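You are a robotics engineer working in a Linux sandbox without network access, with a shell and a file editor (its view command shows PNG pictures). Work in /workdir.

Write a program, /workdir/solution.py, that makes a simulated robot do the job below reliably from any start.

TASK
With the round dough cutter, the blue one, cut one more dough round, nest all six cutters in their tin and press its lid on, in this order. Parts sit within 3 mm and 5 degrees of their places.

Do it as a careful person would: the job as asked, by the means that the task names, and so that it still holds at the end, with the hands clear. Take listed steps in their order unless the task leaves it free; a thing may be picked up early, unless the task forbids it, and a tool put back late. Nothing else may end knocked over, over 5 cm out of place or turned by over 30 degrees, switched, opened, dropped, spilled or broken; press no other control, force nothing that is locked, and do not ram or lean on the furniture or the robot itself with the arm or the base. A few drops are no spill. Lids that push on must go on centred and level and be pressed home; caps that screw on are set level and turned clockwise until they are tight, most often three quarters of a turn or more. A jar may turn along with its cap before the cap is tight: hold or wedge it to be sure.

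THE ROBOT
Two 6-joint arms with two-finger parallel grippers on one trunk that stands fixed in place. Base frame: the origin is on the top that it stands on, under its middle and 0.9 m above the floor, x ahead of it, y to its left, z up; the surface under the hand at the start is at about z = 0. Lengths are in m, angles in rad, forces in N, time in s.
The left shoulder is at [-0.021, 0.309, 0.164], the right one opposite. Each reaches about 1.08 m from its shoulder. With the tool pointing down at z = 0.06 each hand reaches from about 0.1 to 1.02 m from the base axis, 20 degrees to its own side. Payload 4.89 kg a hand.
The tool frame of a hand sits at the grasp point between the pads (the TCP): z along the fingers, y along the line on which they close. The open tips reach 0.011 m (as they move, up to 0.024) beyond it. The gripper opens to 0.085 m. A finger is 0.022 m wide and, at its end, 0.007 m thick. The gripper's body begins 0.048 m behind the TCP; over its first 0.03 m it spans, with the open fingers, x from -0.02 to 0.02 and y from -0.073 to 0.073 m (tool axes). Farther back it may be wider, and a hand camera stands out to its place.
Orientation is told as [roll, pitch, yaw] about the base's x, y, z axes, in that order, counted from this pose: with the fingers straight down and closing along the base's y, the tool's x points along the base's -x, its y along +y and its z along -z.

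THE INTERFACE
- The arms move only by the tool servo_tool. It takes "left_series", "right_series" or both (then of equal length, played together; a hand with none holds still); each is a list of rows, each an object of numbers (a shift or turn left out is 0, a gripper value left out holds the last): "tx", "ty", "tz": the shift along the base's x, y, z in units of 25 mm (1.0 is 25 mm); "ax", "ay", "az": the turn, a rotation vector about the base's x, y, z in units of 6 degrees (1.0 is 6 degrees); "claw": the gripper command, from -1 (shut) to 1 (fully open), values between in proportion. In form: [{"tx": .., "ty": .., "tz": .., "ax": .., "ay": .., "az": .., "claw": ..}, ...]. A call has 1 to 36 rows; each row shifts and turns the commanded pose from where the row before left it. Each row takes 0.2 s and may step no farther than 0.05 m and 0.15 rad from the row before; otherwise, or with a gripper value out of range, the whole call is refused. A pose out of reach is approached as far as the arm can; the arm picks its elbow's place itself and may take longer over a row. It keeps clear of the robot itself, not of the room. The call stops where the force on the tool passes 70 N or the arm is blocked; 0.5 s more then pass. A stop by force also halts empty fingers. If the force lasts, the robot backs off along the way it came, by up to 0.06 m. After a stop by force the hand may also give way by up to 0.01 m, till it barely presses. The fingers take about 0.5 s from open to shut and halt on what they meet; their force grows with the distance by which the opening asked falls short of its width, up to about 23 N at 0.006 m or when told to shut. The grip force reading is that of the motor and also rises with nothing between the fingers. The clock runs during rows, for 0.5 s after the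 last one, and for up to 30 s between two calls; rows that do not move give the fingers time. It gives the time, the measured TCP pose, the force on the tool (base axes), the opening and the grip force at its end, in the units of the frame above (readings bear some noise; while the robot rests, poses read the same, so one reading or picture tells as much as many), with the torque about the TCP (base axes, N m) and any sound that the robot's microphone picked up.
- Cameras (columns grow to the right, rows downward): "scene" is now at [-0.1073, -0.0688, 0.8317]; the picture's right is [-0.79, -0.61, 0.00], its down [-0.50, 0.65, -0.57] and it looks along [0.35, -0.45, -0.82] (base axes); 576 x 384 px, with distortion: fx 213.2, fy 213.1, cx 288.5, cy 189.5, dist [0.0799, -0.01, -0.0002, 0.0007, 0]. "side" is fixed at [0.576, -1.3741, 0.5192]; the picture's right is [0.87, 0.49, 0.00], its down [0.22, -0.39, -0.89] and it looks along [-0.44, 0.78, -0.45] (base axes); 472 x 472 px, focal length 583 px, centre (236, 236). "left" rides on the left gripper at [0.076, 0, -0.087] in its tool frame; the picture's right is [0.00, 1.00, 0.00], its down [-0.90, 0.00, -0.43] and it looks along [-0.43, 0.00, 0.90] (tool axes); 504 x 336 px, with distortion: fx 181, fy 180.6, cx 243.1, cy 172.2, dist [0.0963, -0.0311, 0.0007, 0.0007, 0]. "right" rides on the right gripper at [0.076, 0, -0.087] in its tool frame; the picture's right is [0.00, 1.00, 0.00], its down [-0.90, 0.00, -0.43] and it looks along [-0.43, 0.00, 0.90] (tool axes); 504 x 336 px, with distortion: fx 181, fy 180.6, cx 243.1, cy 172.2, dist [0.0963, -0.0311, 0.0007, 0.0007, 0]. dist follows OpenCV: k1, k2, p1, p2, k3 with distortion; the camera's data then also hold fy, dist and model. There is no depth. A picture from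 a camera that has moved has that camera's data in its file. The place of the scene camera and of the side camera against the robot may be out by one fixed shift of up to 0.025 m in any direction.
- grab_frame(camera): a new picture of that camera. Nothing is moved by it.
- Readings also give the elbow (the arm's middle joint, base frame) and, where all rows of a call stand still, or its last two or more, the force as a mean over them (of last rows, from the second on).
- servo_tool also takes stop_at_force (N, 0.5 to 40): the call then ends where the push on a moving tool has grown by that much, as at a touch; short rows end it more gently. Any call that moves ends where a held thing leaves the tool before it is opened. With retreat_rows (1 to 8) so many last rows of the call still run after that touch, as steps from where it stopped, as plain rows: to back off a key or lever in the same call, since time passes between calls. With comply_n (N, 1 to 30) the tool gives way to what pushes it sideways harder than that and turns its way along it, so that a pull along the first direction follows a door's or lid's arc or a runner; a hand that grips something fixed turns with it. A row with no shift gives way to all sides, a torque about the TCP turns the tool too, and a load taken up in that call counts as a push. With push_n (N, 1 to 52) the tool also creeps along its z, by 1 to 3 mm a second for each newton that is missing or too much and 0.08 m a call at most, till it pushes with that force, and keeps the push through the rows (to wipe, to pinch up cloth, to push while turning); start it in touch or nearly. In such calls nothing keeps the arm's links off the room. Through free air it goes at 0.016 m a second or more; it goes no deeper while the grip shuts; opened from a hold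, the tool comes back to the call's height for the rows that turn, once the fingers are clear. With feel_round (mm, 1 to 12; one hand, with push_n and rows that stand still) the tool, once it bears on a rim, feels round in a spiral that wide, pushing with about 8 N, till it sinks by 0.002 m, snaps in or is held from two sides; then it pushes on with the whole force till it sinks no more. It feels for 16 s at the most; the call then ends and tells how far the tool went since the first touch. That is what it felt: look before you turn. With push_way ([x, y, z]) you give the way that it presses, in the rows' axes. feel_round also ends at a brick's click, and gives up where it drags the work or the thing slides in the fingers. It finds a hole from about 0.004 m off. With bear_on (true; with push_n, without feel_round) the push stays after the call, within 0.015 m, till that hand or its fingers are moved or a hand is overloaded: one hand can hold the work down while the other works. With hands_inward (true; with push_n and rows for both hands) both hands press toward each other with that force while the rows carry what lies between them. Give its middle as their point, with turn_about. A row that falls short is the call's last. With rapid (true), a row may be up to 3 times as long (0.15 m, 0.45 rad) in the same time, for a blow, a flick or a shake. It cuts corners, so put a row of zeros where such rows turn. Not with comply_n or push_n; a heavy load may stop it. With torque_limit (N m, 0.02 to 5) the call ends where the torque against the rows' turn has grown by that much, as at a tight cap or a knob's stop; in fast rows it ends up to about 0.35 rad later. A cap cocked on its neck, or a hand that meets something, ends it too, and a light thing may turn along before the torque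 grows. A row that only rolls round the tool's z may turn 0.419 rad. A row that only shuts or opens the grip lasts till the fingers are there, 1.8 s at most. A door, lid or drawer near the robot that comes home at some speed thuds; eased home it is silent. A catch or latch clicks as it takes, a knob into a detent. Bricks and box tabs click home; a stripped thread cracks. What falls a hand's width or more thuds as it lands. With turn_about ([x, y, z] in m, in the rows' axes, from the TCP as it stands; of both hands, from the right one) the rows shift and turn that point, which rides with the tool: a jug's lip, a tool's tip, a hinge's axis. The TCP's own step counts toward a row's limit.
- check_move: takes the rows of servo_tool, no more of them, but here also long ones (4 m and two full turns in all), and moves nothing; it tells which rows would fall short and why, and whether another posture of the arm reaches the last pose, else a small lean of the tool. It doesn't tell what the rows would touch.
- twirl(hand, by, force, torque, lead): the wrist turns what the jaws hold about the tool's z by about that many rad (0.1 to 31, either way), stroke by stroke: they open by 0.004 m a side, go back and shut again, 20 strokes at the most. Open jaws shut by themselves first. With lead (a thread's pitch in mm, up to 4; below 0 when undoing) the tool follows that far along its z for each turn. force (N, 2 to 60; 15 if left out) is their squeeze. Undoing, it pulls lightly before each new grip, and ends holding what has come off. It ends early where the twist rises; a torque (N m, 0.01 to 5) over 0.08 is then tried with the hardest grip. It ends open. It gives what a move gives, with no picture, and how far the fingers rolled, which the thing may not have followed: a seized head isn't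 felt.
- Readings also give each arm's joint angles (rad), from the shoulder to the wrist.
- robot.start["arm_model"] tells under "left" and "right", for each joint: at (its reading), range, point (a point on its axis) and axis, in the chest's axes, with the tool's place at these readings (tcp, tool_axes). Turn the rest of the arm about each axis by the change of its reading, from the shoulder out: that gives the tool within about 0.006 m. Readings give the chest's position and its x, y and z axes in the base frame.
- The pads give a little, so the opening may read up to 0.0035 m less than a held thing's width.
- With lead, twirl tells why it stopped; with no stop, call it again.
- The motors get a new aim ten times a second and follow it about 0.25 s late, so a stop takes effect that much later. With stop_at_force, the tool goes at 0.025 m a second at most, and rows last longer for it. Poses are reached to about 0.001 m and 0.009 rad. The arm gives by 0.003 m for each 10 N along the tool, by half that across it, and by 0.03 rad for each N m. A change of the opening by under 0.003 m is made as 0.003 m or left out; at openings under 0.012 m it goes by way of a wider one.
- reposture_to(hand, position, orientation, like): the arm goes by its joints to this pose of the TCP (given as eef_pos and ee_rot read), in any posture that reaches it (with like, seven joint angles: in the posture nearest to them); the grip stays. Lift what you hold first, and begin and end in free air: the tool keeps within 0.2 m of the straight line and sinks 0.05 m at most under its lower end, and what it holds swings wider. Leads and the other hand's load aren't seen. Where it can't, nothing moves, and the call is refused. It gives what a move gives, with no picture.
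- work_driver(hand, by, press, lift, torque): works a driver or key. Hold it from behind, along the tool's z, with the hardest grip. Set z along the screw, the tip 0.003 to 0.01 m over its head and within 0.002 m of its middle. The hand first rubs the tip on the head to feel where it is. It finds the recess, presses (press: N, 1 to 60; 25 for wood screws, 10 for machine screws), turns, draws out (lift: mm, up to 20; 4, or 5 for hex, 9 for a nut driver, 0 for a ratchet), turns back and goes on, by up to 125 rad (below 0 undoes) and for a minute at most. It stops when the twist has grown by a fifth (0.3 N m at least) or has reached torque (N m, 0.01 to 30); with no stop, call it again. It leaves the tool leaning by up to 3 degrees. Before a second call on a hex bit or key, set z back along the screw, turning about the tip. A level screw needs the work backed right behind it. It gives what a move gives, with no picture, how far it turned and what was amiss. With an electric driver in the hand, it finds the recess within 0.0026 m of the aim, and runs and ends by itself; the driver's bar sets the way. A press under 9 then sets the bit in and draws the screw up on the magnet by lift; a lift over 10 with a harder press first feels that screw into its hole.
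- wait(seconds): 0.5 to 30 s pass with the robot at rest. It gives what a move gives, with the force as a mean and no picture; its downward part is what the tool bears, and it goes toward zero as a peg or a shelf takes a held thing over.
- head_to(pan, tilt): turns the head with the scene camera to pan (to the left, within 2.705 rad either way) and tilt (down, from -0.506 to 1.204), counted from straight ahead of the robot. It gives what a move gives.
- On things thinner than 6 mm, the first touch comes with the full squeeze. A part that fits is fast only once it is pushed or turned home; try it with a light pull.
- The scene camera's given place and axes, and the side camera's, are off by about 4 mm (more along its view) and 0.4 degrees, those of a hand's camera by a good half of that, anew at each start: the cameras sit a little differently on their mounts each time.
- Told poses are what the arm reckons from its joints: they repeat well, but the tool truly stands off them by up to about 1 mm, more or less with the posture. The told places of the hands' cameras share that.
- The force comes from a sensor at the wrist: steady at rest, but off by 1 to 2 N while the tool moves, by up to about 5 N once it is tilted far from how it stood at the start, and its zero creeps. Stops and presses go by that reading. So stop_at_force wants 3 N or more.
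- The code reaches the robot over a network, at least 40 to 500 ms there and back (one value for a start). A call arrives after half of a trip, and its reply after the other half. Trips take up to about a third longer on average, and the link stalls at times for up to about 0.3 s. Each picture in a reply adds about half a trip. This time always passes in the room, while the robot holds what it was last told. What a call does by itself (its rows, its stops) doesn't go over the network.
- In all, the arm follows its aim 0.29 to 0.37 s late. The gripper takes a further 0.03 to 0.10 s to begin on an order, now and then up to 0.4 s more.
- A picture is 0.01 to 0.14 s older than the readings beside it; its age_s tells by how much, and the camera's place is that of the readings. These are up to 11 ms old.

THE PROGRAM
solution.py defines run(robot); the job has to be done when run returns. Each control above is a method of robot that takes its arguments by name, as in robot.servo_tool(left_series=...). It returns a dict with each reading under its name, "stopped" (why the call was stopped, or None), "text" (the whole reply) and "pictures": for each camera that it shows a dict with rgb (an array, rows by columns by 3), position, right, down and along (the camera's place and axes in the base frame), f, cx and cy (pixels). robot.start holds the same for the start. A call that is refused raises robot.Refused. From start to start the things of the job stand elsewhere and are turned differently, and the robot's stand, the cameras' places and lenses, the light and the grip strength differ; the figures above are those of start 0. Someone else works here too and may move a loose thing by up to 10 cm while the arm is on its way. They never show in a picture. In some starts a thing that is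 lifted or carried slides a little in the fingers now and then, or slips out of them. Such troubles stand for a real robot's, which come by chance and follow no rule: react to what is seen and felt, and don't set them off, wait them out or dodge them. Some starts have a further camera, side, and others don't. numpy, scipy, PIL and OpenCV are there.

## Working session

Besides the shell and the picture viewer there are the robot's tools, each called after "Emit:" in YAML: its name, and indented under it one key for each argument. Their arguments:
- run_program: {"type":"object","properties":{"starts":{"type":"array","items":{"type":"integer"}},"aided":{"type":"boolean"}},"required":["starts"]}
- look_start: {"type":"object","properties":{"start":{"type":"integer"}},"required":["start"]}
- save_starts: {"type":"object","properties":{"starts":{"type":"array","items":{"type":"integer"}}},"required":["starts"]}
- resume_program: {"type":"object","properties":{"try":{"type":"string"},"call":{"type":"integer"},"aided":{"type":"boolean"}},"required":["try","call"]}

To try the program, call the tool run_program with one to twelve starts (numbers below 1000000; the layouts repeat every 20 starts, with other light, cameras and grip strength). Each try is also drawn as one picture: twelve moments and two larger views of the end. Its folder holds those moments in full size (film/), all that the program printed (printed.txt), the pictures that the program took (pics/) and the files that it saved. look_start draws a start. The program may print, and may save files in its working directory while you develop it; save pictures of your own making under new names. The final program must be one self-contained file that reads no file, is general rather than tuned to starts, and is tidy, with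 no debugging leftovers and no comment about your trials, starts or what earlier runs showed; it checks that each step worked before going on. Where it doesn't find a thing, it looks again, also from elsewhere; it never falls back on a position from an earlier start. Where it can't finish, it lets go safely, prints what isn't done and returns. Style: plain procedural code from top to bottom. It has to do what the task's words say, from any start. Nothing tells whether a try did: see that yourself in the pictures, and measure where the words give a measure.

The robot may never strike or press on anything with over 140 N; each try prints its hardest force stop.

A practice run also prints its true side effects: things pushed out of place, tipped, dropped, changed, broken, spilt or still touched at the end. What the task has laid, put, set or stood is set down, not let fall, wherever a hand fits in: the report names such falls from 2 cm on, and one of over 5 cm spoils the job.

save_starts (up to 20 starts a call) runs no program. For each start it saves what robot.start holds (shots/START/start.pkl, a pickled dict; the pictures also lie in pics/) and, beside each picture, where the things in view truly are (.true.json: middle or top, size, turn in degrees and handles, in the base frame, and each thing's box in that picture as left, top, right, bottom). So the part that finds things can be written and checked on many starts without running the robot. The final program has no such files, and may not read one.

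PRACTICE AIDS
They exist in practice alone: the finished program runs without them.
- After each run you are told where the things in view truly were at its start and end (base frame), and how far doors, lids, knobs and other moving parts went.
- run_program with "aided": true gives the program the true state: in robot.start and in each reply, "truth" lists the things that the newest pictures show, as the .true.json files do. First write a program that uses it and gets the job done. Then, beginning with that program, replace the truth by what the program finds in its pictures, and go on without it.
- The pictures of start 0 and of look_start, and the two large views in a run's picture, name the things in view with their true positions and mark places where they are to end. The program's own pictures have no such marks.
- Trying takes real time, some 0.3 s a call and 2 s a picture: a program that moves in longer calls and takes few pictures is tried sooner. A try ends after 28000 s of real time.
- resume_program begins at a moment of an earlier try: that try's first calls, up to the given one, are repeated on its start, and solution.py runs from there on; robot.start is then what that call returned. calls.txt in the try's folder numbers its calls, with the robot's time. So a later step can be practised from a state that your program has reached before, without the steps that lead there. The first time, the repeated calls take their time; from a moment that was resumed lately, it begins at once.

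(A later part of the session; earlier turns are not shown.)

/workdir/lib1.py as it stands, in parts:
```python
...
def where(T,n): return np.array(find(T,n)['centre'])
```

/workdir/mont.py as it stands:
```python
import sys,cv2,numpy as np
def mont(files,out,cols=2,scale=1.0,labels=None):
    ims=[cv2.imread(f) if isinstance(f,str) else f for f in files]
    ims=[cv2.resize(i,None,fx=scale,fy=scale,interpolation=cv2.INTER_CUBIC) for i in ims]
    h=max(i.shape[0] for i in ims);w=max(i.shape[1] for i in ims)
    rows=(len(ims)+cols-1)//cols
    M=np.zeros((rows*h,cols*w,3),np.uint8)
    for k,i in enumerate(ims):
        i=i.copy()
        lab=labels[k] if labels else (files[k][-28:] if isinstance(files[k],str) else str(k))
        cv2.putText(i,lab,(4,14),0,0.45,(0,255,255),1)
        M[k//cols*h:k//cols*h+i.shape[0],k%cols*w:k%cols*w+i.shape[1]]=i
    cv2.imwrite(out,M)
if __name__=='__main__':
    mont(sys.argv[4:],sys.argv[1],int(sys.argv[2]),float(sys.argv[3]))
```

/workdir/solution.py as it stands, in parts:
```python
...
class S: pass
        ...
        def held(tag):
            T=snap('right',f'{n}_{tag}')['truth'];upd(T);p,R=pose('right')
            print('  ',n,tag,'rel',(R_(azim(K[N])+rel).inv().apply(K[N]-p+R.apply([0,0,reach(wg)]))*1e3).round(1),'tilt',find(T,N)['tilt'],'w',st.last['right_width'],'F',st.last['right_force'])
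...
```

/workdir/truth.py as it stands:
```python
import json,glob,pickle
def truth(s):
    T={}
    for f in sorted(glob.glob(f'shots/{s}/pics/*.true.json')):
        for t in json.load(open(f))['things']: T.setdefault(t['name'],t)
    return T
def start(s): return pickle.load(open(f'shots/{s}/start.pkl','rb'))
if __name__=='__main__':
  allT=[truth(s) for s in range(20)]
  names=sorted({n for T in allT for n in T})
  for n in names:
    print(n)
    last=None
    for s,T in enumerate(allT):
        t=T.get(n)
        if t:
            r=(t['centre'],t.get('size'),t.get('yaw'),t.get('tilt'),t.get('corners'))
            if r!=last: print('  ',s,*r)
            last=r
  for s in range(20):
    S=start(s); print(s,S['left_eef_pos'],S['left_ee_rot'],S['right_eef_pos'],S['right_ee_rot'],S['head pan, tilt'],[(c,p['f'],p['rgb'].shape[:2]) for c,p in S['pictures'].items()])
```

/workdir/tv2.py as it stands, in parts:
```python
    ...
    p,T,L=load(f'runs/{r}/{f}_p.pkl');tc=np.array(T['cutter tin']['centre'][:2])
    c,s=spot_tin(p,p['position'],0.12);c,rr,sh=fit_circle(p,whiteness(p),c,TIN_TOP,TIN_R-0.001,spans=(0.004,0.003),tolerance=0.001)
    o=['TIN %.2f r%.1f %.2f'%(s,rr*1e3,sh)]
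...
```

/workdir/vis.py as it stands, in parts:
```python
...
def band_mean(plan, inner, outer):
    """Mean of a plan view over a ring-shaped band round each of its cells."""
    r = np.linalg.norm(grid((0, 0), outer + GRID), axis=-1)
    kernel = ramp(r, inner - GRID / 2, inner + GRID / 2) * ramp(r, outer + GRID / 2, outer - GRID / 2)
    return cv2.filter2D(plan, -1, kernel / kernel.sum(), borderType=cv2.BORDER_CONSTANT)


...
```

View /workdir/v/a.png

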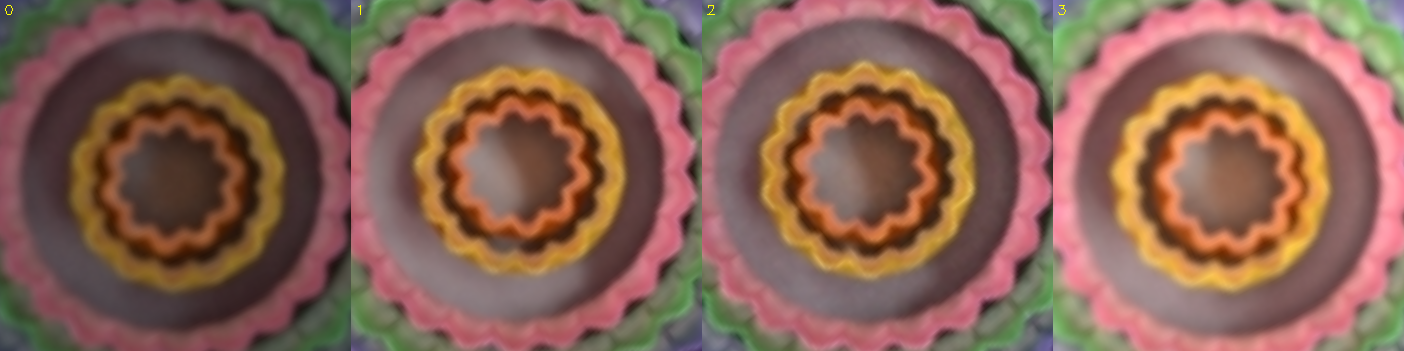

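```bash
cd /workdir; cat > core.py <<'E'
"""Cut one dough round with the blue cutter, nest the six cutters in their tin, press its lid on."""
import math
from types import SimpleNamespace

import cv2
import numpy as np
from scipy.spatial.transform import Rotation as Rot

DEG = math.pi / 180

# ---------------------------------------------------------------- the robot and the things

BASE = {"left": np.array([0.06, 0.42]), "right": np.array([0.06, -0.42])}  # first joint axes
CAMERA_OFFSET = np.array([-0.076, 0, 0.087])  # from the TCP, for a hand that points down
FULLY_OPEN = 0.085

HEIGHT = 0.034  # of every cutter: a plain lower half and a narrower, fluted upper half
TIN_R, TIN_TOP, TIN_FLOOR = 0.0605, 0.043, 0.004
LID_R, LID_TOP, LID_HUE, KNOB_WIDTH = 0.0655, 0.010, 207, 0.0275
DOUGH_TOP, MAT_TOP = 0.008, 0.001
CARRY = 0.049  # height of a carried thing's foot: just over the tin's rim
GRID = 0.002  # cell size of plan views

# In the order of nesting. hold: height of the fingertips over the foot; held: opening when
# gripped; release: height of the fingertips when it is let go in the tin. The two widest are
# pinched by their wall. Only the two smallest leave room for fingers between them and the next.
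CUTTERS = {
    "giant": SimpleNamespace(r=0.0555, hue=262, span=28, hold=0.022, held=0.0035, release=0.0445),
    "wide": SimpleNamespace(r=0.0475, hue=122, span=38, hold=0.021, held=0.0035, release=0.0395),
    "tiny": SimpleNamespace(r=0.0165, hue=20, span=12, hold=0.010, held=0.032, release=0.0145),
    "small": SimpleNamespace(r=0.0235, hue=44, span=13, hold=0.012, held=0.046, release=0.0165),
    "round": SimpleNamespace(r=0.0305, hue=197, span=24, hold=0.021, held=0.056, release=0.0395),
    "large": SimpleNamespace(r=0.0395, hue=336, span=15, hold=0.021, held=0.074, release=0.0395),
}

# Places from which a hand camera surveys the counter, and the middle of that arm's work area.
LOOKOUTS = {"left": [(0.36, -0.27), (0.32, -0.12), (0.33, -0.40), (0.45, -0.15)],
            "right": [(0.17, -0.78), (0.02, -0.74), (0.30, -0.56), (0.12, -1.0), (0.33, -0.85), (0.33, -0.3)]}

now = SimpleNamespace(robot=None, reply=None, camera_shift={}, places={}, nested=[])


class GiveUp(Exception):
    """The job cannot be finished; the message tells what is not done."""


# ---------------------------------------------------------------- moving

def rotation(yaw, lean):
    return Rot.from_euler("ZY", [yaw, lean])


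def wrap(angle):
    return (angle + math.pi) % (2 * math.pi) - math.pi


def heading(angle):
    return np.array([math.cos(angle), math.sin(angle)])


def polar(hand, point):
    """Azimuth and distance of a point from that arm's first joint."""
    x, y = np.asarray(point)[:2] - BASE[hand]
    return math.atan2(y, x), math.hypot(x, y)


def pose(hand):
    return np.array(now.reply[hand + "_eef_pos"]), Rot.from_euler("xyz", now.reply[hand + "_ee_rot"])


def width(hand):
    return now.reply[hand + "_width"]


def tip_reach(opening):
    """How far the fingertips stand beyond the TCP at this opening."""
    return math.sqrt(0.0575 ** 2 - (opening / 2 - 0.0057) ** 2) - 0.033


def tcp_for(xy, z, yaw, lean, opening):
    """The TCP that puts the point between the fingertips at xy, z."""
    return np.array([*xy, z]) + rotation(yaw, lean).apply([0, 0, tip_reach(opening)])


def lean_for(*points):
    """Close to its own base, the right hand reaches the counter only if it leans outward."""
    nearest = min(polar("right", p)[1] for p in points)
    return float(np.clip((0.25 - nearest) * 250, 0, 25)) * DEG


def row(shift=(0, 0, 0), turn=(0, 0, 0), opening=None):
    values = [*(np.asarray(shift) / 0.025), *(np.asarray(turn) / (6 * DEG))]
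    result = dict(zip(("tx", "ty", "tz", "ax", "ay", "az"), map(float, values)))
    if opening is not None:
        result["claw"] = float(np.clip(2 * opening / FULLY_OPEN - 1, -1, 1))
    return result


def play(hand, rows, **options):
    """Runs the rows and returns why they were stopped, or an empty string."""
    for first in range(0, len(rows), 36):
        now.reply = now.robot.servo_tool(**{hand + "_series": rows[first:first + 36]}, **options)
        if now.reply["stopped"]:
            return now.reply["stopped"]
    return ""


def rows_to(hand, target, yaw, lean, opening, pace):
    """Rows from the measured pose to the target, on an arc round the arm's base."""
    place, turn = pose(hand)
    yaw_now, lean_now, _ = turn.as_euler("ZYX")
    (azimuth_now, distance_now), (azimuth, distance) = polar(hand, place), polar(hand, target)
    first = np.array([azimuth_now, distance_now, place[2], wrap(yaw_now - azimuth_now), lean_now])
    change = np.array([azimuth, distance, target[2], wrap(yaw - azimuth), lean]) - first
    length = math.hypot(change[0] * max(distance, distance_now), change[1], change[2])
    count = max(1, math.ceil(length / pace), math.ceil(math.hypot(change[0] + change[3], change[4]) / 0.12))
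    rows = []
    for k in range(1, count + 1):
        a, d, z, relative_yaw, tilt = first + change * k / count
        next_place, next_turn = np.array([*(BASE[hand] + d * heading(a)), z]), rotation(a + relative_yaw, tilt)
        rows.append(row(next_place - place, (next_turn * turn.inv()).as_rotvec(), opening))
        place, turn = next_place, next_turn
    return rows


def go(hand, target, yaw, lean, opening=None, pace=0.035, tolerance=0.002):
    """Moves through free air and tells whether the hand got there."""
    for _ in range(4):
        stopped = play(hand, rows_to(hand, target, yaw, lean, opening, pace))
        place, turn = pose(hand)
        miss = np.linalg.norm(place - target) + max(0, (turn * rotation(yaw, lean).inv()).magnitude() - 0.02)
        if miss < tolerance or (stopped and "left the tool" not in stopped):
            break
    return miss < max(tolerance, 0.003)


def feel(hand, target, yaw, lean, force=6):
    """Moves slowly until it arrives or touches something; returns the distance that is left."""
    play(hand, rows_to(hand, target, yaw, lean, None, 0.02), stop_at_force=force)
    return float(np.linalg.norm(pose(hand)[0] - target))


def rise(hand, z):
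    """Straight up to at least this height of the TCP."""
    place, turn = pose(hand)
    yaw, lean, _ = turn.as_euler("ZYX")
    return place[2] > z - 0.002 or go(hand, np.array([*place[:2], z]), yaw, lean, pace=0.02)


def grip(hand, opening):
    play(hand, [row(opening=opening), row()])


def holds(hand, held):
    return max(0.0015, held - 0.0075) < width(hand) < held + 0.006


def park(hand):
    """Out of the other arm's way. This also turns the right shoulder away from the mat."""
    azimuth = -135 * DEG if hand == "right" else -50 * DEG
    rise(hand, 0.12)
    go(hand, np.array([*(BASE[hand] + 0.45 * heading(azimuth)), 0.3]), azimuth, 0, tolerance=0.02)


# ---------------------------------------------------------------- seeing

def look(hand):
    """A picture from the hand's camera, with the camera's place corrected."""
    pic = dict(now.robot.grab_frame(camera=hand)["pictures"][hand])
    pic["position"] = np.array(pic["position"]) + pose(hand)[1].apply(now.camera_shift[hand])
    pic["hsv"] = cv2.split(cv2.cvtColor(pic["rgb"].astype(np.float32) / 255, cv2.COLOR_RGB2HSV))
    return pic


def project(pic, points):
    """Pixels of base-frame points; those that the lens cannot show land outside the picture."""
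    p = (points - pic["position"]) @ np.array([pic["right"], pic["down"], pic["along"]]).T
    depth = np.maximum(p[..., 2], 1e-4)
    x, y = p[..., 0] / depth, p[..., 1] / depth
    k1, k2, p1, p2, k3 = pic.get("dist", np.zeros(5))
    rr = x * x + y * y
    gain = 1 + rr * (k1 + rr * (k2 + rr * k3))
    u = pic["f"] * (x * gain + 2 * p1 * x * y + p2 * (rr + 2 * x * x)) + pic["cx"]
    v = pic.get("fy", pic["f"]) * (y * gain + p1 * (rr + 2 * y * y) + 2 * p2 * x * y) + pic["cy"]
    return np.where((rr < 3)[..., None], np.stack([u, v], -1), -99).astype(np.float32)


def sample(pic, image, xy, z):
    """The image's values at an array of places on the level z."""
    points = np.concatenate([xy, np.full(xy.shape[:-1] + (1,), z)], -1)
    return cv2.remap(image, project(pic, points), None, cv2.INTER_LINEAR)


def grid(centre, half):
    steps = np.arange(-round(half / GRID), round(half / GRID) + 1) * GRID
    return np.stack(np.meshgrid(centre[0] + steps, centre[1] + steps, indexing="ij"), -1)


def rays(count):
    return np.array([heading(2 * math.pi * k / count) for k in range(count)])


def ramp(x, low, high):
    return np.clip((x - low) / (high - low), 0, 1).astype(np.float32)


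def hue_window(pic, hue, span):
    return ramp(np.abs((pic["hsv"][0] - hue + 180) % 360 - 180), span + 4, span - 4)


def hue_mask(pic, hue, span):
    _, s, v = pic["hsv"]
    return hue_window(pic, hue, span) * ramp(s, 0.2, 0.35) * ramp(s * v, 0.06, 0.12)


def colour_mask(pic, name):
    if name == "lid":
        return hue_mask(pic, LID_HUE, 20)
    return hue_mask(pic, CUTTERS[name].hue, CUTTERS[name].span)


def whiteness(pic):
    return pic["rgb"].min(2).astype(np.float32) / 255


def band_mean(plan, inner, outer):
    """Mean of a plan view over a ring-shaped band round each of its cells."""
    r = np.linalg.norm(grid((0, 0), outer + GRID), axis=-1)
    kernel = ramp(r, inner - GRID / 2, inner + GRID / 2) * ramp(r, outer + GRID / 2, outer - GRID / 2)
    return cv2.filter2D(plan, -1, kernel / kernel.sum(), borderType=cv2.BORDER_CONSTANT)


def cutter_scores(pic, name, xy):
    """An upright cutter has its colour all round at three levels, and not beyond its wall."""
    mask, r = colour_mask(pic, name), CUTTERS[name].r
    levels = ((0.008, r - 0.001), (0.017, r - 0.001), (0.031, r - 0.004))
    plans = [sample(pic, mask, xy, z) for z, _ in levels]
    wall = np.mean([band_mean(plan, r - 0.001, r + 0.001) for plan, (_, r) in zip(plans, levels)], 0)
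    return wall - band_mean(np.min(plans, 0), r + 0.005, r + 0.012)


def lid_scores(pic, xy):
    plan = sample(pic, colour_mask(pic, "lid"), xy, LID_TOP)
    return band_mean(plan, 0.035, LID_R - 0.003) - band_mean(plan, LID_R + 0.005, LID_R + 0.012)


def tin_scores(pic, xy):
    """The tin has a bright rim all round that falls off outward, and is not blue inside."""
    white = whiteness(pic)
    plan = np.log(sample(pic, white, xy, TIN_TOP) + 0.15)
    seen = cv2.erode(sample(pic, np.ones_like(white), xy, TIN_TOP), np.ones((5, 5)))
    gx, gy = cv2.Sobel(plan, -1, 0, 1, scale=0.25), cv2.Sobel(plan, -1, 1, 0, scale=0.25)
    score = np.zeros_like(plan)
    for u in rays(48):
        fall = ramp(-(gx * u[0] + gy * u[1]) - np.abs(gx * u[1] - gy * u[0]), 0.05, 0.25) * seen
        shift = np.round(u * TIN_R / GRID).astype(int)
        score += np.roll(cv2.dilate(fall, np.ones((3, 3))), -shift, (0, 1)) / 48
    blue = sample(pic, colour_mask(pic, "lid"), xy, TIN_TOP)
    return cv2.blur(score, (3, 3)) - band_mean(blue, 0.02, TIN_R - 0.01)


def spot(pic, name, near, within):
    """The likeliest place of a thing near a point, and a score that goes up to 1."""
    xy = grid(near, within + 0.08)
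    if name == "tin":
        scores = tin_scores(pic, xy)
    elif name == "lid":
        scores = lid_scores(pic, xy)
    else:
        scores = cutter_scores(pic, name, xy)
    scores[np.linalg.norm(xy - near, axis=-1) > within] = -1
    best = np.unravel_index(np.argmax(scores), scores.shape)
    return xy[best], float(scores[best])


def fit_circle(pic, feature, centre, z, radius, spans, tolerance):
    """The level circle along which a feature falls outward: centre, radius and the share found."""
    outward, centre = rays(180), np.array(centre, float)
    basis = np.c_[outward, np.ones(len(outward))]
    for span in spans:
        r = radius + np.arange(-span - 0.001, span + 0.001, 0.0002)
        profiles = sample(pic, feature, centre + outward[:, None] * r[:, None], z)
        fall = -np.diff(cv2.GaussianBlur(profiles, (0, 0), 3, sigmaY=0.1), axis=1)[:, 4:-4]
        edge = r[4 + fall.argmax(1)] + 0.0001
        clear = fall.max(1) > max(0.002, 0.2 * np.median(fall.max(1)))
        fit = np.array([0, 0, np.median(edge)])
        for scale in (4, 3, 2, 1.5, 1.5, 1.5):
            weight = clear * np.maximum(0, 1 - ((edge - basis @ fit) / (scale * tolerance)) ** 2)
            fit = np.linalg.lstsq(basis * weight[:, None], edge * weight, rcond=None)[0]
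        share = float(np.mean(clear & (np.abs(edge - basis @ fit) < tolerance)))
        if share < 0.2:
            break
        centre, radius = centre + fit[:2], fit[2]
    return centre, radius, share


def measure(pic, name, near):
    """The exact centre of a thing that stands upright under the camera, else None."""
    if name == "tin":
        feature, z, radius, tolerance = whiteness(pic), TIN_TOP, TIN_R, 0.001
    elif name == "lid":
        feature, z, radius, tolerance = colour_mask(pic, name), LID_TOP, LID_R + 0.001, 0.001
    else:
        feature, z, radius, tolerance = colour_mask(pic, name), HEIGHT, CUTTERS[name].r * 0.955, 0.002
    centre, found, share = fit_circle(pic, feature, near, z, radius, (0.005, 0.004, 0.003), tolerance)
    return centre if share > 0.6 and abs(found - radius) < 0.001 + 0.07 * radius else None


def nest_offset(pic, name, tin):
    """How far a cutter that stands on the tin's floor is off the tin's middle, else None."""
    cutter = CUTTERS[name]
    _, s, v = pic["hsv"]
    feature = hue_window(pic, cutter.hue, cutter.span) * v * ramp(s, 0.08, 0.2)
    radius = cutter.r - 0.003
    if name == "tiny" and "small" in now.nested:
        near, spans = tin, (0.002, 0.002, 0.002)
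    else:
        near, spans = spot(pic, name, tin, TIN_R - cutter.r)[0] if cutter.r < 0.03 else tin, (0.005, 0.004, 0.003)
    centre, found, share = fit_circle(pic, feature, near, HEIGHT + TIN_FLOOR, radius, spans, 0.002)
    return centre - tin if share > 0.75 and -0.003 < found - radius < 0.0015 + 0.03 * radius else None


# ---------------------------------------------------------------- finding things

def view_yaw(hand, xy):
    """The hand keeps away from the right arm's base and from what stands farther back."""
    if hand == "left":
        return 0.0
    azimuth, distance = polar(hand, xy)
    return azimuth - 90 * DEG if distance > 0.27 else azimuth


def hover(hand, xy, z=0.075, yaw=None):
    """Puts the hand's camera straight over xy and takes a picture."""
    yaw, lean = view_yaw(hand, xy) if yaw is None else yaw, 15 * DEG
    target = np.array([*(xy - rotation(yaw, lean).apply(CAMERA_OFFSET)[:2]), z])
    rise(hand, 0.078)
    go(hand, target, yaw, lean, FULLY_OPEN, tolerance=0.004)
    return look(hand)


def examine(hand, name, near):
    """Follows a thing from where it was last seen. Returns its exact centre, or None."""
    for _ in range(4):
        pic = hover(hand, near)
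        found, score = spot(pic, name, near, 0.13)
        if score < 0.3:
            return None
        if np.linalg.norm(found - near) < 0.007:
            return measure(pic, name, found)
        near = found
    return None


def find(hand, name):
    """The exact centre of an upright thing: near its last place, else wherever a survey shows it."""
    centre = examine(hand, name, now.places[name]) if name in now.places else None
    for lookout in LOOKOUTS[hand]:
        if centre is not None:
            break
        found, score = spot(hover(hand, np.array(lookout), 0.25), name, np.array(lookout), 0.3)
        if score > 0.55:
            centre = examine(hand, name, found)
    if centre is not None:
        now.places[name] = centre
    return centre


def survey():
    """Rough places of the tin, the lid and the cutters, from high up."""
    best = {name: 0.55 for name in ("tin", "lid", *CUTTERS) if name not in now.places}
    for lookout in LOOKOUTS["right"]:
        pic = hover("right", np.array(lookout), 0.25)
        for name in best:
            found, score = spot(pic, name, np.array(lookout), 0.35)
            if score > best[name]:
                now.places[name], best[name] = found, score
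        if min(best.values()) > 0.7:
            break


def calibrate_camera():
    """The right camera's mounting error shows as opposite shifts in views from opposite sides."""
    for name in ("lid", "large", "wide", "lid"):
        centre = find("right", name)
        if centre is None or polar("right", centre)[1] < 0.3:
            continue
        first_turn = pose("right")[1]
        yaw = view_yaw("right", centre)
        pic = hover("right", centre, yaw=yaw + math.pi)
        other = measure(pic, name, spot(pic, name, centre, 0.02)[0])
        if other is not None and np.linalg.norm(other - centre) < 0.014:
            now.camera_shift["right"] = first_turn.inv().apply([*((other - centre) / 2), 0])
            return
    raise GiveUp("the hand camera could not be checked, so no cutter is nested and the lid is not on")


# ---------------------------------------------------------------- cutting

def clearance(mask):
    return cv2.distanceTransform(mask.astype(np.uint8), cv2.DIST_L2, cv2.DIST_MASK_PRECISE) * GRID


def opened(mask, radius):
    """The part of a mask that discs of this radius cover."""
    return clearance(clearance(mask) < radius) <= radius


def map_board():
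    """A plan of the mat: room on whole dough, room on bare mat, and distance from cut rounds."""
    for lookout in LOOKOUTS["left"]:
        pic = hover("left", np.array(lookout), 0.25)
        xy = grid(lookout, 0.42)
        rgb = pic["rgb"].astype(np.float32)
        redness = sample(pic, (rgb[..., 0] - rgb[..., 1]) / (rgb[..., 0] + rgb[..., 1] + 10), xy, DOUGH_TOP)
        light = sample(pic, rgb.min(2), xy, DOUGH_TOP)
        red = (redness > 0.15) & (sample(pic, hue_window(pic, 0, 14), xy, DOUGH_TOP) > 0.5)
        count, labels, stats, _ = cv2.connectedComponentsWithStats(opened(~opened(~red, 0.008), 0.01).astype(np.uint8))
        if count < 2:
            continue
        bare = labels == 1 + np.argmax(stats[1:, cv2.CC_STAT_AREA])
        mat = cv2.fillConvexPoly(np.zeros(bare.shape, np.uint8), cv2.convexHull(cv2.findNonZero(bare.astype(np.uint8))), 1) > 0
        groove = light < 0.85 * cv2.morphologyEx(light, cv2.MORPH_CLOSE, np.ones((5, 5)))
        blue = sample(pic, colour_mask(pic, "round"), xy, DOUGH_TOP) > 0.3
        pale = mat & (redness < 0.15) & (light > 60) & ~groove & ~blue
        room = clearance(pale)
        if room.max() > 0.045:
            lumps = opened(pale, 0.02) & ~opened(pale, 0.036)
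            place, score = spot(pic, "round", np.array(lookout), 0.3)
            if score > 0.55:
                now.places["round"] = place
            return SimpleNamespace(xy=xy, pale=pale, room=room, bare=clearance(bare), from_lumps=clearance(~opened(lumps, 0.01)))
    raise GiveUp("no dough was found, so nothing is cut or nested")


def at(board, plan, point):
    i, j = np.clip(np.round((point - board.xy[0, 0]) / GRID).astype(int), 0, len(plan) - 1)
    return plan[i, j]


def best_cell(board, merit):
    return board.xy[np.unravel_index(np.argmax(merit), merit.shape)]


def dough_around(pic, centre, inner, outer):
    """The share of the directions in which a band round the centre shows nothing but dough."""
    band = centre + rays(72)[:, None] * np.arange(inner, outer, 0.001)[:, None]
    rgb = sample(pic, pic["rgb"], band, DOUGH_TOP).astype(np.float32)
    redness = (rgb[..., 0] - rgb[..., 1]) / (rgb[..., 0] + rgb[..., 1] + 10)
    return float(np.mean(((np.abs(redness) < 0.15) & (rgb.min(2) > 50)).all(1)))


def side_for(board, centre):
    """The side from which the left hand comes, so that neither hand meets a round cut earlier."""
    def merit(side):
        camera, far_finger = centre + 0.115 * heading(side), centre - 0.1 * heading(side)
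        return min(0.03, at(board, board.from_lumps, camera), at(board, board.from_lumps, far_finger))
    return max((degrees * DEG for degrees in (90, 100, 80, 110, 70, 120, 60)), key=merit)


def slanted(centre, foot, side):
    """The pose in which the left hand holds the blue cutter, leaving its top open for a finger."""
    return np.array([*centre, foot + 0.033]), side - math.pi, -50 * DEG


def take_slanted(centre, foot, side):
    rise("left", 0.12)
    go("left", *slanted(centre, 0.09, side), FULLY_OPEN)
    if go("left", *slanted(centre, foot + 0.05, side)) and spot(look("left"), "round", centre, 0.008)[1] > 0.5:
        if feel("left", *slanted(centre, foot, side)) < 0.003:
            grip("left", 0)
            if holds("left", 0.060):
                return True
    grip("left", FULLY_OPEN)
    rise("left", 0.12)
    return False


def carry_slanted(centre, side):
    """Lifts the blue cutter just clear of the dough and takes it there; tells if it is still held."""
    rise("left", 0.056)
    return holds("left", 0.060) and go("left", *slanted(centre, 0.023, side), pace=0.025) and holds("left", 0.060)


def finger_pose(centre, side, back, z):
    """A pose of the open right hand; with back = 0, its near finger is over the blue cutter."""
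    return np.array([*(centre - (0.054 + back) * heading(side)), z]), side - 90 * DEG, 0


def finger_in(centre, side):
    """Lowers one right finger through the blue cutter to just over the dough."""
    go("right", *finger_pose(centre, side, 0.06, 0.27), FULLY_OPEN, tolerance=0.01)
    go("right", *finger_pose(centre, side, 0.046, 0.066))
    return (feel("right", *finger_pose(centre, side, 0, 0.066), force=5) < 0.003
            and feel("right", *finger_pose(centre, side, 0, 0.0215), force=5) < 0.004)


def finger_out(centre, side):
    rise("right", 0.071)
    go("right", *finger_pose(centre, side, 0.066, 0.08))
    rise("right", 0.27)
    park("right")


def press_through(centre, side):
    """Presses the held cutter down until the mat stops it; tells if it went the dough's depth."""
    for force in (10, 16, 24):
        feel("left", *slanted(centre, -0.007, side), force=force)
        if pose("left")[0][2] < slanted(centre, MAT_TOP, side)[0][2]:
            return True
    return False


def set_down_slanted(board):
    """Stands the blue cutter on bare mat where the right hand reaches it well."""
    distance = np.linalg.norm(board.xy - BASE["right"], axis=-1)
    wanted = BASE["right"] + 0.28 * heading(-17 * DEG)
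    merit = 10 * np.minimum(board.bare, 0.055) + 10 * np.minimum(distance, 0.26) - np.linalg.norm(board.xy - wanted, axis=-1)
    centre = best_cell(board, merit)
    side = side_for(board, centre)
    if carry_slanted(centre, side):
        feel("left", *slanted(centre, MAT_TOP - 0.001, side), force=4)
    now.places["round"] = pose("left")[0][:2]
    grip("left", FULLY_OPEN)
    rise("left", 0.12)


def round_is_cut(centre):
    """A groove runs all round the place, and the round lies inside it."""
    pic = hover("left", centre)
    green = pic["rgb"][..., 1].astype(np.float32) / 255
    found, radius, share = fit_circle(pic, green, centre, DOUGH_TOP, 0.029, (0.007, 0.004, 0.003), 0.0012)
    return share > 0.6 and abs(radius - 0.029) < 0.004 and dough_around(pic, found, 0.005, 0.02) > 0.6


def cut_round():
    """The left hand presses the cutter; a right finger keeps the round down as it is drawn out."""
    park("right")
    board = map_board()
    for _ in range(6):
        centre = find("left", "round")
        if centre is None:
            break
        pic = look("left")
        foot = DOUGH_TOP if dough_around(pic, centre, 0.004, 0.016) > 0.5 else MAT_TOP
        in_place = (foot == DOUGH_TOP and dough_around(pic, centre, 0.039, 0.043) > 0.95
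                    and dough_around(pic, centre, 0.002, 0.02) > 0.95)
        side = side_for(board, centre)
        if not take_slanted(centre, foot, side):
            continue
        if not in_place:
            centre = best_cell(board, board.room)
            side = side_for(board, centre)
            if not carry_slanted(centre, side):
                now.places["round"] = pose("left")[0][:2]
                grip("left", FULLY_OPEN)
                continue
            feel("left", *slanted(centre, DOUGH_TOP + 0.002, side), force=4)
        now.places["round"] = centre
        if not (finger_in(centre, side) and holds("left", 0.060)):
            finger_out(centre, side)
            grip("left", FULLY_OPEN)
            continue
        through = press_through(centre, side)
        go("left", *slanted(centre, 0.019, side), pace=0.008)
        finger_out(centre, side)
        set_down_slanted(board)
        done = through and round_is_cut(centre)
        park("left")
        if done:
            return
        break
    raise GiveUp("no round is cut, no cutter is nested and the lid is not on")


# ---------------------------------------------------------------- nesting

def wall_offset(name):
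    """How far from its middle a cutter is gripped: the two widest are pinched by their wall."""
    return CUTTERS[name].r - 0.0043 if 2 * CUTTERS[name].r > FULLY_OPEN else 0.0


def cutter_pose(name, centre, tips, yaw, lean):
    """The right hand's pose on a cutter at this centre, with the fingertips at this height."""
    point = centre + wall_offset(name) * heading(yaw + 90 * DEG)
    return tcp_for(point, tips, yaw, lean, CUTTERS[name].held), yaw, lean


def tin_yaw(name):
    azimuth, _ = polar("right", now.places["tin"])
    return azimuth - 90 * DEG if wall_offset(name) else view_yaw("right", now.places["tin"])


def grasp_yaws(name, centre):
    """Yaws at which the hand reaches the cutter, those with room for the fingers first."""
    azimuth, _ = polar("right", centre)
    radii = {"tin": TIN_R, "lid": LID_R, **{other: cutter.r for other, cutter in CUTTERS.items()}}
    others = [(place, radii[other]) for other, place in now.places.items() if other != name and other not in now.nested]
    choices = []
    for degrees in (-90, -60, -120, -30, 0, -150, 30, 60, 90):
        yaw = azimuth + degrees * DEG
        across = heading(yaw + 90 * DEG)
        fingers = [centre + sign * (CUTTERS[name].r + 0.014) * across for sign in ((1,) if wall_offset(name) else (1, -1))]
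        room = min(np.linalg.norm(finger - place) - radius for finger in fingers for place, radius in others)
        reached = polar("right", centre + wall_offset(name) * across)[1] > 0.26 or (degrees == 0 and not wall_offset(name))
        choices.append((not reached, -min(room, 0.024), len(choices), yaw))
    return [choice[-1] for choice in sorted(choices)]


def take_cutter(name, centre, foot, yaw, lean, spare):
    """Grips a cutter, coming down with the fingers this much wider than it; tells if it is held."""
    cutter = CUTTERS[name]
    opening = 0.02 if wall_offset(name) else min(FULLY_OPEN, 2 * cutter.r + spare)
    if go("right", *cutter_pose(name, centre, 0.052, yaw, lean), opening, tolerance=0.0007):
        if feel("right", *cutter_pose(name, centre, foot + cutter.hold, yaw, lean)) < 0.003:
            grip("right", 0)
            if holds("right", cutter.held):
                return True
            grip("right", opening)
    rise("right", 0.078)
    return False


def let_go(name):
    """Opens only a little, for the next cutter is near, and leaves straight up."""
    grip("right", width("right") + (0.01 if wall_offset(name) else 0.006))
    rise("right", 0.078)


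def lower_into_tin(name, yaw, lean):
    """Lowers the held cutter to its place; tells whether nothing was in its way."""
    tips = CUTTERS[name].release + (0.011 * math.sin(lean) if CUTTERS[name].release > HEIGHT else 0)
    return feel("right", *cutter_pose(name, now.places["tin"], tips, yaw, lean), force=5) < 0.010


def tin_is_there():
    pic = look("right")
    centre, _, share = fit_circle(pic, whiteness(pic), now.places["tin"], TIN_TOP, TIN_R, (0.004, 0.003), 0.001)
    return share > 0.3 and np.linalg.norm(centre - now.places["tin"]) < 0.005


def put_in_tin(name, centre, attempt):
    """Fetches a cutter that stands outside the tin and puts it in."""
    cutter, tin = CUTTERS[name], now.places["tin"]
    pic = look("right")
    for other in now.places:
        if other not in (name, "tin", *now.nested):
            found, score = spot(pic, other, centre, 0.16)
            if score > 0.7:
                now.places[other] = found
    foot = DOUGH_TOP if name == "round" and dough_around(pic, centre, 0.039, 0.043) > 0.5 else 0.0
    yaw = grasp_yaws(name, centre)[attempt % 3]
    lean = 0.0 if wall_offset(name) else lean_for(centre, tin)
    if not take_cutter(name, centre, foot, yaw, lean, 0.014):
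        return
    high = CARRY + cutter.hold
    go("right", *cutter_pose(name, centre, high, yaw, lean), pace=0.02)
    if holds("right", cutter.held):
        go("right", *cutter_pose(name, tin, high, tin_yaw(name), lean), pace=0.03, tolerance=0.0007)
    if not holds("right", cutter.held):
        return
    if tin_is_there() and lower_into_tin(name, tin_yaw(name), lean):
        now.places[name] = tin
    else:
        go("right", *cutter_pose(name, tin, high, tin_yaw(name), lean))
        go("right", *cutter_pose(name, centre, high, yaw, lean), pace=0.03)
        feel("right", *cutter_pose(name, centre, foot + cutter.hold, yaw, lean), force=4)
    let_go(name)


def nudge(name, offset, extra):
    """Pushes one of the two widest cutters to the tin's middle with shut fingers, from inside."""
    tin, way = now.places["tin"], -offset / np.linalg.norm(offset)
    yaw = polar("right", tin)[0]
    along = Rot.from_euler("z", -yaw).apply([*way, 0])[:2]
    corner = np.sign(along) * [0.011, 0.0075]
    inner = CUTTERS[name].r - 0.005 + extra
    stroke = math.sqrt(inner ** 2 - corner @ corner + (corner @ along) ** 2) - corner @ along
    start, end = tin + (stroke - np.linalg.norm(offset) - 0.007) * way, tin + stroke * way
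    lean = lean_for(end)
    if go("right", tcp_for(start, 0.052, yaw, lean, 0), yaw, lean, 0.0, tolerance=0.0007):
        if feel("right", tcp_for(start, 0.031, yaw, lean, 0), yaw, lean) < 0.003:
            feel("right", tcp_for(end, 0.031, yaw, lean, 0), yaw, lean)
            go("right", tcp_for(start, 0.031, yaw, lean, 0), yaw, lean)
    rise("right", 0.078)


def regrip(name, offset):
    """Takes one of the two smallest cutters again inside the tin and stands it in the middle."""
    tin = now.places["tin"]
    yaw, lean = tin_yaw(name), lean_for(tin, tin + offset)
    if take_cutter(name, tin + offset, TIN_FLOOR, yaw, lean, 0.006):
        go("right", *cutter_pose(name, tin, CUTTERS[name].release + 0.003, yaw, lean), pace=0.01, tolerance=0.0007)
        lower_into_tin(name, yaw, lean)
        let_go(name)


def inspect_tin():
    """Measures the tin anew and returns the picture of it from above."""
    if find("right", "tin") is None:
        raise GiveUp("the tin was not found")
    return look("right")


def nest(name):
    """Gets one cutter to the middle of the tin, and looks after each move at what came of it."""
    offset, fetches, corrections = None, 0, 0
    while True:
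        if offset is None:
            centre = find("right", name) if fetches < 6 else None
            if centre is None:
                raise GiveUp(f"the {name} cutter is not in the tin")
            put_in_tin(name, centre, fetches)
            fetches += 1
        elif np.linalg.norm(offset) < 0.0017 or corrections == 4 or name in ("round", "large"):
            now.nested.append(name)
            return
        else:
            if wall_offset(name):
                nudge(name, offset, 0.0005 * corrections)
            else:
                regrip(name, offset)
            corrections += 1
        offset = nest_offset(inspect_tin(), name, now.places["tin"])


# ---------------------------------------------------------------- the lid

def knob_pose(centre, foot, yaw, lean):
    return tcp_for(centre, foot + 0.017, yaw, lean, KNOB_WIDTH), yaw, lean


def take_lid(centre, yaw, lean):
    if go("right", *knob_pose(centre, 0.038, yaw, lean), 0.05, tolerance=0.0007):
        if feel("right", *knob_pose(centre, 0, yaw, lean)) < 0.003:
            grip("right", 0)
            if holds("right", KNOB_WIDTH):
                return True
            grip("right", 0.05)
    rise("right", 0.078)
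    return False


def press_home():
    """Pushes harder and harder until the lid is heard to snap on."""
    for force in (15, 25, 35, 45, 52):
        play("right", [row()] * 8, push_n=force)
        if any(line.startswith("heard") and "snap" in line for line in now.reply["text"].splitlines()):
            return True
    return False


def close_tin():
    for _ in range(6):
        centre = find("right", "lid")
        if centre is None:
            break
        tin = now.places["tin"]
        yaw, over_tin, lean = view_yaw("right", centre), view_yaw("right", tin), lean_for(centre, tin)
        if not take_lid(centre, yaw, lean):
            continue
        go("right", *knob_pose(centre, CARRY, yaw, lean), pace=0.02)
        if holds("right", KNOB_WIDTH):
            go("right", *knob_pose(tin, CARRY, over_tin, lean), pace=0.03, tolerance=0.0007)
        if not holds("right", KNOB_WIDTH):
            continue
        feel("right", *knob_pose(tin, 0.023, over_tin, lean), force=8)
        snapped = "snap" in now.reply["text"] or press_home()
        grip("right", 0.05)
        rise("right", 0.13)
        if snapped:
            return
        break
    raise GiveUp("the lid is not pressed home")


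# ---------------------------------------------------------------- the job

def run(robot):
    now.robot, now.reply = robot, robot.start
    now.camera_shift, now.places, now.nested = {"left": np.zeros(3), "right": np.zeros(3)}, {}, []
    try:
        cut_round()
        survey()
        calibrate_camera()
        inspect_tin()
        for name in CUTTERS:
            nest(name)
        close_tin()
        print("Done: a round is cut, the six cutters are nested and the lid is on.")
    except (GiveUp, robot.Refused) as reason:
        print("Not finished:", reason)
    rise("right", 0.2)
E
cat > dbg.py <<'E'


# ======== practice wrapper
import pickle as _pk, sys as _sys, traceback as _tb
_run = run
_G = SimpleNamespace(n=0, truth={}, pics=[], log=[], calls=0)
def _log(*a): _G.log.append('[%d c%d p%d] ' % (now.reply['clock'], _G.calls, _G.n) + ' '.join(str(x) for x in a))
def _fmt(x):
    if isinstance(x, np.ndarray): return str(np.round(x, 4).tolist())
    if isinstance(x, float): return '%.4f' % x
    if isinstance(x, tuple): return '(' + ','.join(_fmt(i) for i in x) + ')'
    if isinstance(x, (dict, SimpleNamespace)): return '.'
    return str(x)
def _wrap(name):
    f = globals()[name]
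    def g(*a, **k):
        r = f(*a, **k)
        extra = ''
        if name in ('measure', 'nest_offset') and r is not None:
            key = {'tin': 'cutter tin', 'lid': 'cutter tin lid'}.get(a[1], a[1] + ' dough cutter')
            if key in _G.truth:
                t = np.array(_G.truth[key]['centre'][:2])
                if name == 'nest_offset': t = t - _G.truth['cutter tin']['centre'][:2]
                extra = 'err %s' % ((r - t) * 1e3).round(1).tolist()
        if name in ('feel',): extra = 'F %s z %s' % (now.reply[a[0] + '_force'], now.reply[a[0] + '_eef_pos'][2])
        if name in ('holds',): extra = 'w %s' % width(a[0])
        if name == 'go' and r: return r
        _log(name, *[_fmt(x) for x in a if not isinstance(x, (dict, SimpleNamespace))], '->', _fmt(r), extra)
        return r
    globals()[name] = g
for _n in _WRAP:
    if _n in globals(): _wrap(_n)
class _Proxy:
    def __init__(s, r): s.r = r; s.start = r.start; s.Refused = r.Refused
    def __getattr__(s, k):
        f = getattr(s.r, k)
        def g(**kw):
            r = f(**kw); _G.calls += 1
            if r.get('truth'): _G.truth.update({t['name']: t for t in r['truth']})
            if k == 'grab_frame':
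                _G.n += 1
                _G.pics.append(dict(pic=r['pictures'][kw['camera']], truth=r.get('truth'), cam=kw['camera'], shift=now.camera_shift[kw['camera']], call=_G.calls,
                                    last={a: b for a, b in now.reply.items() if a not in ('pictures', 'truth', 'arm_model')}))
            else:
                if r.get('stopped'): _log('STOP', r['stopped'][:110])
                for l in r['text'].split('\n'):
                    if l.startswith('heard'): _log(l)
            return r
        return g
def run(robot):
    try:
        _run(_Proxy(robot))
    except Exception:
        print(_tb.format_exc()[-900:])
    finally:
        _pk.dump(_G.pics, open('pics.pkl', 'wb')); open('log.txt', 'w').write('\n'.join(_G.log) + '\n')
E
cat > mk.sh <<'E'
#!/bin/bash
cd /workdir
(cat core.py; echo "_WRAP='go feel holds spot measure nest_offset fit_circle dough_around side_for take_slanted carry_slanted finger_in press_through round_is_cut take_cutter tin_is_there put_in_tin nudge regrip nest calibrate_camera take_lid press_home'.split()"; cat dbg.py; [ -n "$1" ] && cat $1) > solution.py
python3 -c "import ast;ast.parse(open('solution.py').read())"
E
chmod +x mk.sh; ./mk.sh
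cat > tb.py <<'E'
import core,pickle,numpy as np,cv2
from core import *
from truth import start
from mont import mont
def prep(p):
    p=dict(p);p['position']=np.array(p['position']);p['hsv']=cv2.split(cv2.cvtColor(p['rgb'].astype(np.float32)/255,cv2.COLOR_RGB2HSV));return p
ims=[]
for s in (9,13,18,14):
    pic=prep(start(s)['pictures']['left']);core.hover=lambda *a,**k:pic
    b=map_board()
    im=np.dstack([b.pale*120+(b.from_lumps==0)*130,b.room*2500,np.minimum(b.bare*3000,255)]).clip(0,255).astype(np.uint8)
    ims.append(im);print(best_cell(b,b.room),b.room.max(),now.places,side_for(b,now.places['round'])/DEG)
mont(ims,'v/a.png',4,1.0)
E
python3 tb.py
```

```text
[ 0.43  -0.344] 0.10065784 {'round': array([ 0.306, -0.288])} 110.0
[ 0.414 -0.212] 0.10376898 {'round': array([ 0.3  , -0.138])} 110.0
[ 0.412 -0.258] 0.11244555 {'round': array([ 0.3  , -0.138])} 90.0
[ 0.43 -0.34] 0.09996 {'round': array([ 0.306, -0.286])} 110.0
```

View /workdir/v/a.png

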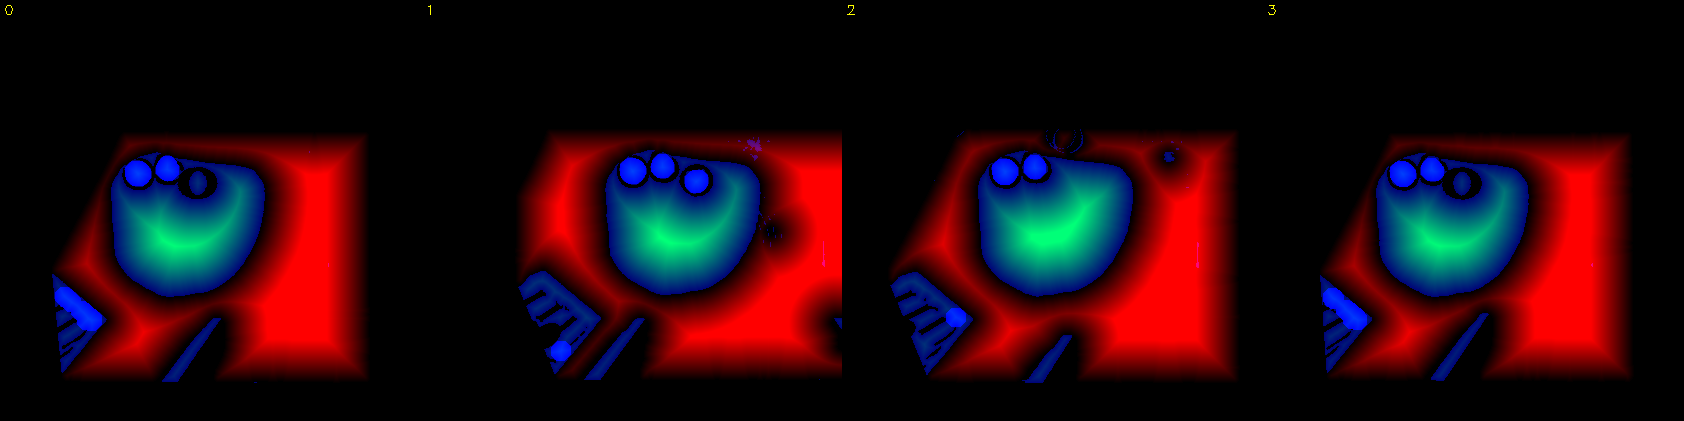

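```bash
cd /workdir; python3 - <<'E'
s=open('core.py').read()
s=s.replace("centre = best_cell(board, board.room)\n","centre = best_cell(board, 10 * np.minimum(board.room, 0.06) - np.linalg.norm(board.xy - (0.2, 0), axis=-1))\n")
open('core.py','w').write(s)
E
./mk.sh
```

```text
(no output)
```

Emit:
run_program:
  starts: [0,2]
  aided: true

```text
start 0: the program ran to its end; ended at 243 s after 178 calls; force stops 0; side effects: none; picture: runs/015_start0/film.png
truly, at the start (base frame, m): round dough cutter middle [0.302, -0.232, 0.025], turned -83.0 degrees; dough sheet middle [0.389, -0.266, 0.004]; cutter tin middle [0.181, -0.687, 0.022], turned -93.0 degrees; giant dough cutter middle [0.03, -0.761, 0.017], turned 172.0 degrees; wide dough cutter middle [0.162, -0.815, 0.017], turned -90.0 degrees; large dough cutter middle [0.213, -0.921, 0.017], turned 175.0 degrees; small dough cutter middle [0.324, -0.638, 0.017], turned -102.0 degrees; tiny dough cutter middle [0.306, -0.715, 0.017], turned -78.0 degrees; cutter tin lid middle [0.059, -0.973, 0.019], turned 19.0 degrees; serving plate middle [0.45, -0.83, 0.01], turned -90.0 degrees; mug middle [0.51, -0.985, 0.048], turned -150.0 degrees; silicone baking mat middle [0.45, -0.25, 0.0], its own corners [[0.199, 0.1, 0.0], [0.198, -0.6, 0.0], [0.701, -0.6, 0.0], [0.702, 0.1, 0.0]], 99% lying open; rolling pin middle [0.43, 0.19, 0.028], turned 2.0 degrees; kitchen scale middle [0.32, -1.07, 0.009], turned -90.0 degrees; measuring jug middle [0.64, -0.815, 0.073], turned -120.0 degrees; kettle lid middle [0.715, -1.017, 0.215], turned to -0.0 degrees (shut 0.0, open 82.0)
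truly, at the end (base frame, m): round dough cutter middle [0.18, -0.686, 0.021], turned -155.0 degrees; dough sheet middle [0.389, -0.265, 0.005]; cutter tin middle [0.181, -0.687, 0.022], turned -93.0 degrees; giant dough cutter middle [0.179, -0.687, 0.021], turned -158.0 degrees; wide dough cutter middle [0.179, -0.688, 0.021], turned -50.0 degrees; large dough cutter middle [0.18, -0.687, 0.021], turned -178.0 degrees; small dough cutter middle [0.181, -0.687, 0.021], turned -133.0 degrees; tiny dough cutter middle [0.18, -0.687, 0.021], turned -93.0 degrees; cutter tin lid middle [0.059, -0.973, 0.019], turned 19.0 degrees; dough round middle [0.284, -0.364, 0.005]; dough round middle [0.274, -0.304, 0.006]; dough scrap middle [0.252, -0.345, 0.004]; silicone baking mat middle [0.45, -0.25, 0.0], its own corners [[0.198, 0.1, 0.0], [0.199, -0.6, 0.0], [0.701, -0.6, 0.0], [0.701, 0.099, 0.0]], 99% lying open; rolling pin middle [0.43, 0.19, 0.028], turned 2.0 degrees; artificial mandarin plant middle [0.568, -0.518, 0.119], turned -40.0 degrees
truly, parts that move: kettle lid turns from 0 (shut) to 82 (open) degrees: -0 at the start, -0 to -0 on the way, -0 at the end; kitchen scale tare button slides from 0 (shut) to 2 (open) mm: -0 at the start, -0 to -0 on the way, -0 at the end; kettle switch turns from 0 (shut) to 14 (open) degrees: -0 at the start, -0 to -0 on the way, -0 at the end
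Not finished: the large cutter is not in the tin

start 2: the program ran to its end; ended at 98 s after 66 calls; force stops 0; side effects: none; picture: runs/015_start2/film.png
truly, at the start (base frame, m): round dough cutter middle [0.218, -0.413, 0.018], turned -105.0 degrees; dough sheet middle [0.389, -0.166, 0.004]; cutter tin middle [0.183, -0.588, 0.022], turned -92.0 degrees; giant dough cutter middle [0.012, -0.66, 0.017], turned 120.0 degrees; wide dough cutter middle [0.162, -0.715, 0.017], turned -90.0 degrees; large dough cutter middle [0.269, -0.775, 0.017], turned -21.0 degrees; small dough cutter middle [0.307, -0.64, 0.017], turned -106.0 degrees; tiny dough cutter middle [0.352, -0.55, 0.017], turned 74.0 degrees; cutter tin lid middle [0.056, -0.883, 0.019], turned -126.0 degrees; silicone baking mat middle [0.45, -0.15, 0.0], its own corners [[0.199, 0.2, 0.0], [0.199, -0.5, 0.0], [0.702, -0.5, 0.0], [0.702, 0.2, 0.0]], 99% lying open; kitchen scale tare button middle [0.234, -1.025, 0.019], slid to -0.0 (shut 0.0, open 0.002); kitchen scale middle [0.32, -0.97, 0.009], turned -90.0 degrees; dough round middle [0.274, -0.204, 0.006]; dough round middle [0.284, -0.264, 0.005]; dough scrap middle [0.252, -0.245, 0.004]; mug middle [0.51, -0.885, 0.048], turned -150.0 degrees
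truly, at the end (base frame, m): round dough cutter middle [0.218, -0.413, 0.018], turned -105.0 degrees; dough sheet middle [0.389, -0.166, 0.004]; cutter tin middle [0.183, -0.588, 0.022], turned -92.0 degrees; giant dough cutter middle [0.012, -0.66, 0.017], turned 120.0 degrees; wide dough cutter middle [0.162, -0.715, 0.017], turned -90.0 degrees; large dough cutter middle [0.269, -0.775, 0.017], turned -21.0 degrees; small dough cutter middle [0.307, -0.64, 0.017], turned -106.0 degrees; tiny dough cutter middle [0.352, -0.55, 0.017], turned 74.0 degrees; cutter tin lid middle [0.056, -0.883, 0.019], turned -126.0 degrees; dough round middle [0.284, -0.264, 0.005]; dough scrap middle [0.252, -0.245, 0.004]; dough round middle [0.274, -0.204, 0.006]; silicone baking mat middle [0.45, -0.15, 0.0], its own corners [[0.199, 0.2, 0.0], [0.199, -0.5, 0.0], [0.702, -0.5, 0.0], [0.702, 0.2, 0.0]], 99% lying open; artificial mandarin plant middle [0.569, -0.417, 0.119], turned -40.0 degrees; serving plate middle [0.45, -0.73, 0.01], turned -90.0 degrees
truly, parts that move: kitchen scale tare button slides from 0 (shut) to 2 (open) mm: -0 at the start, -0 to -0 on the way, -0 at the end
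Not finished: no round is cut, no cutter is nested and the lid is not on
```

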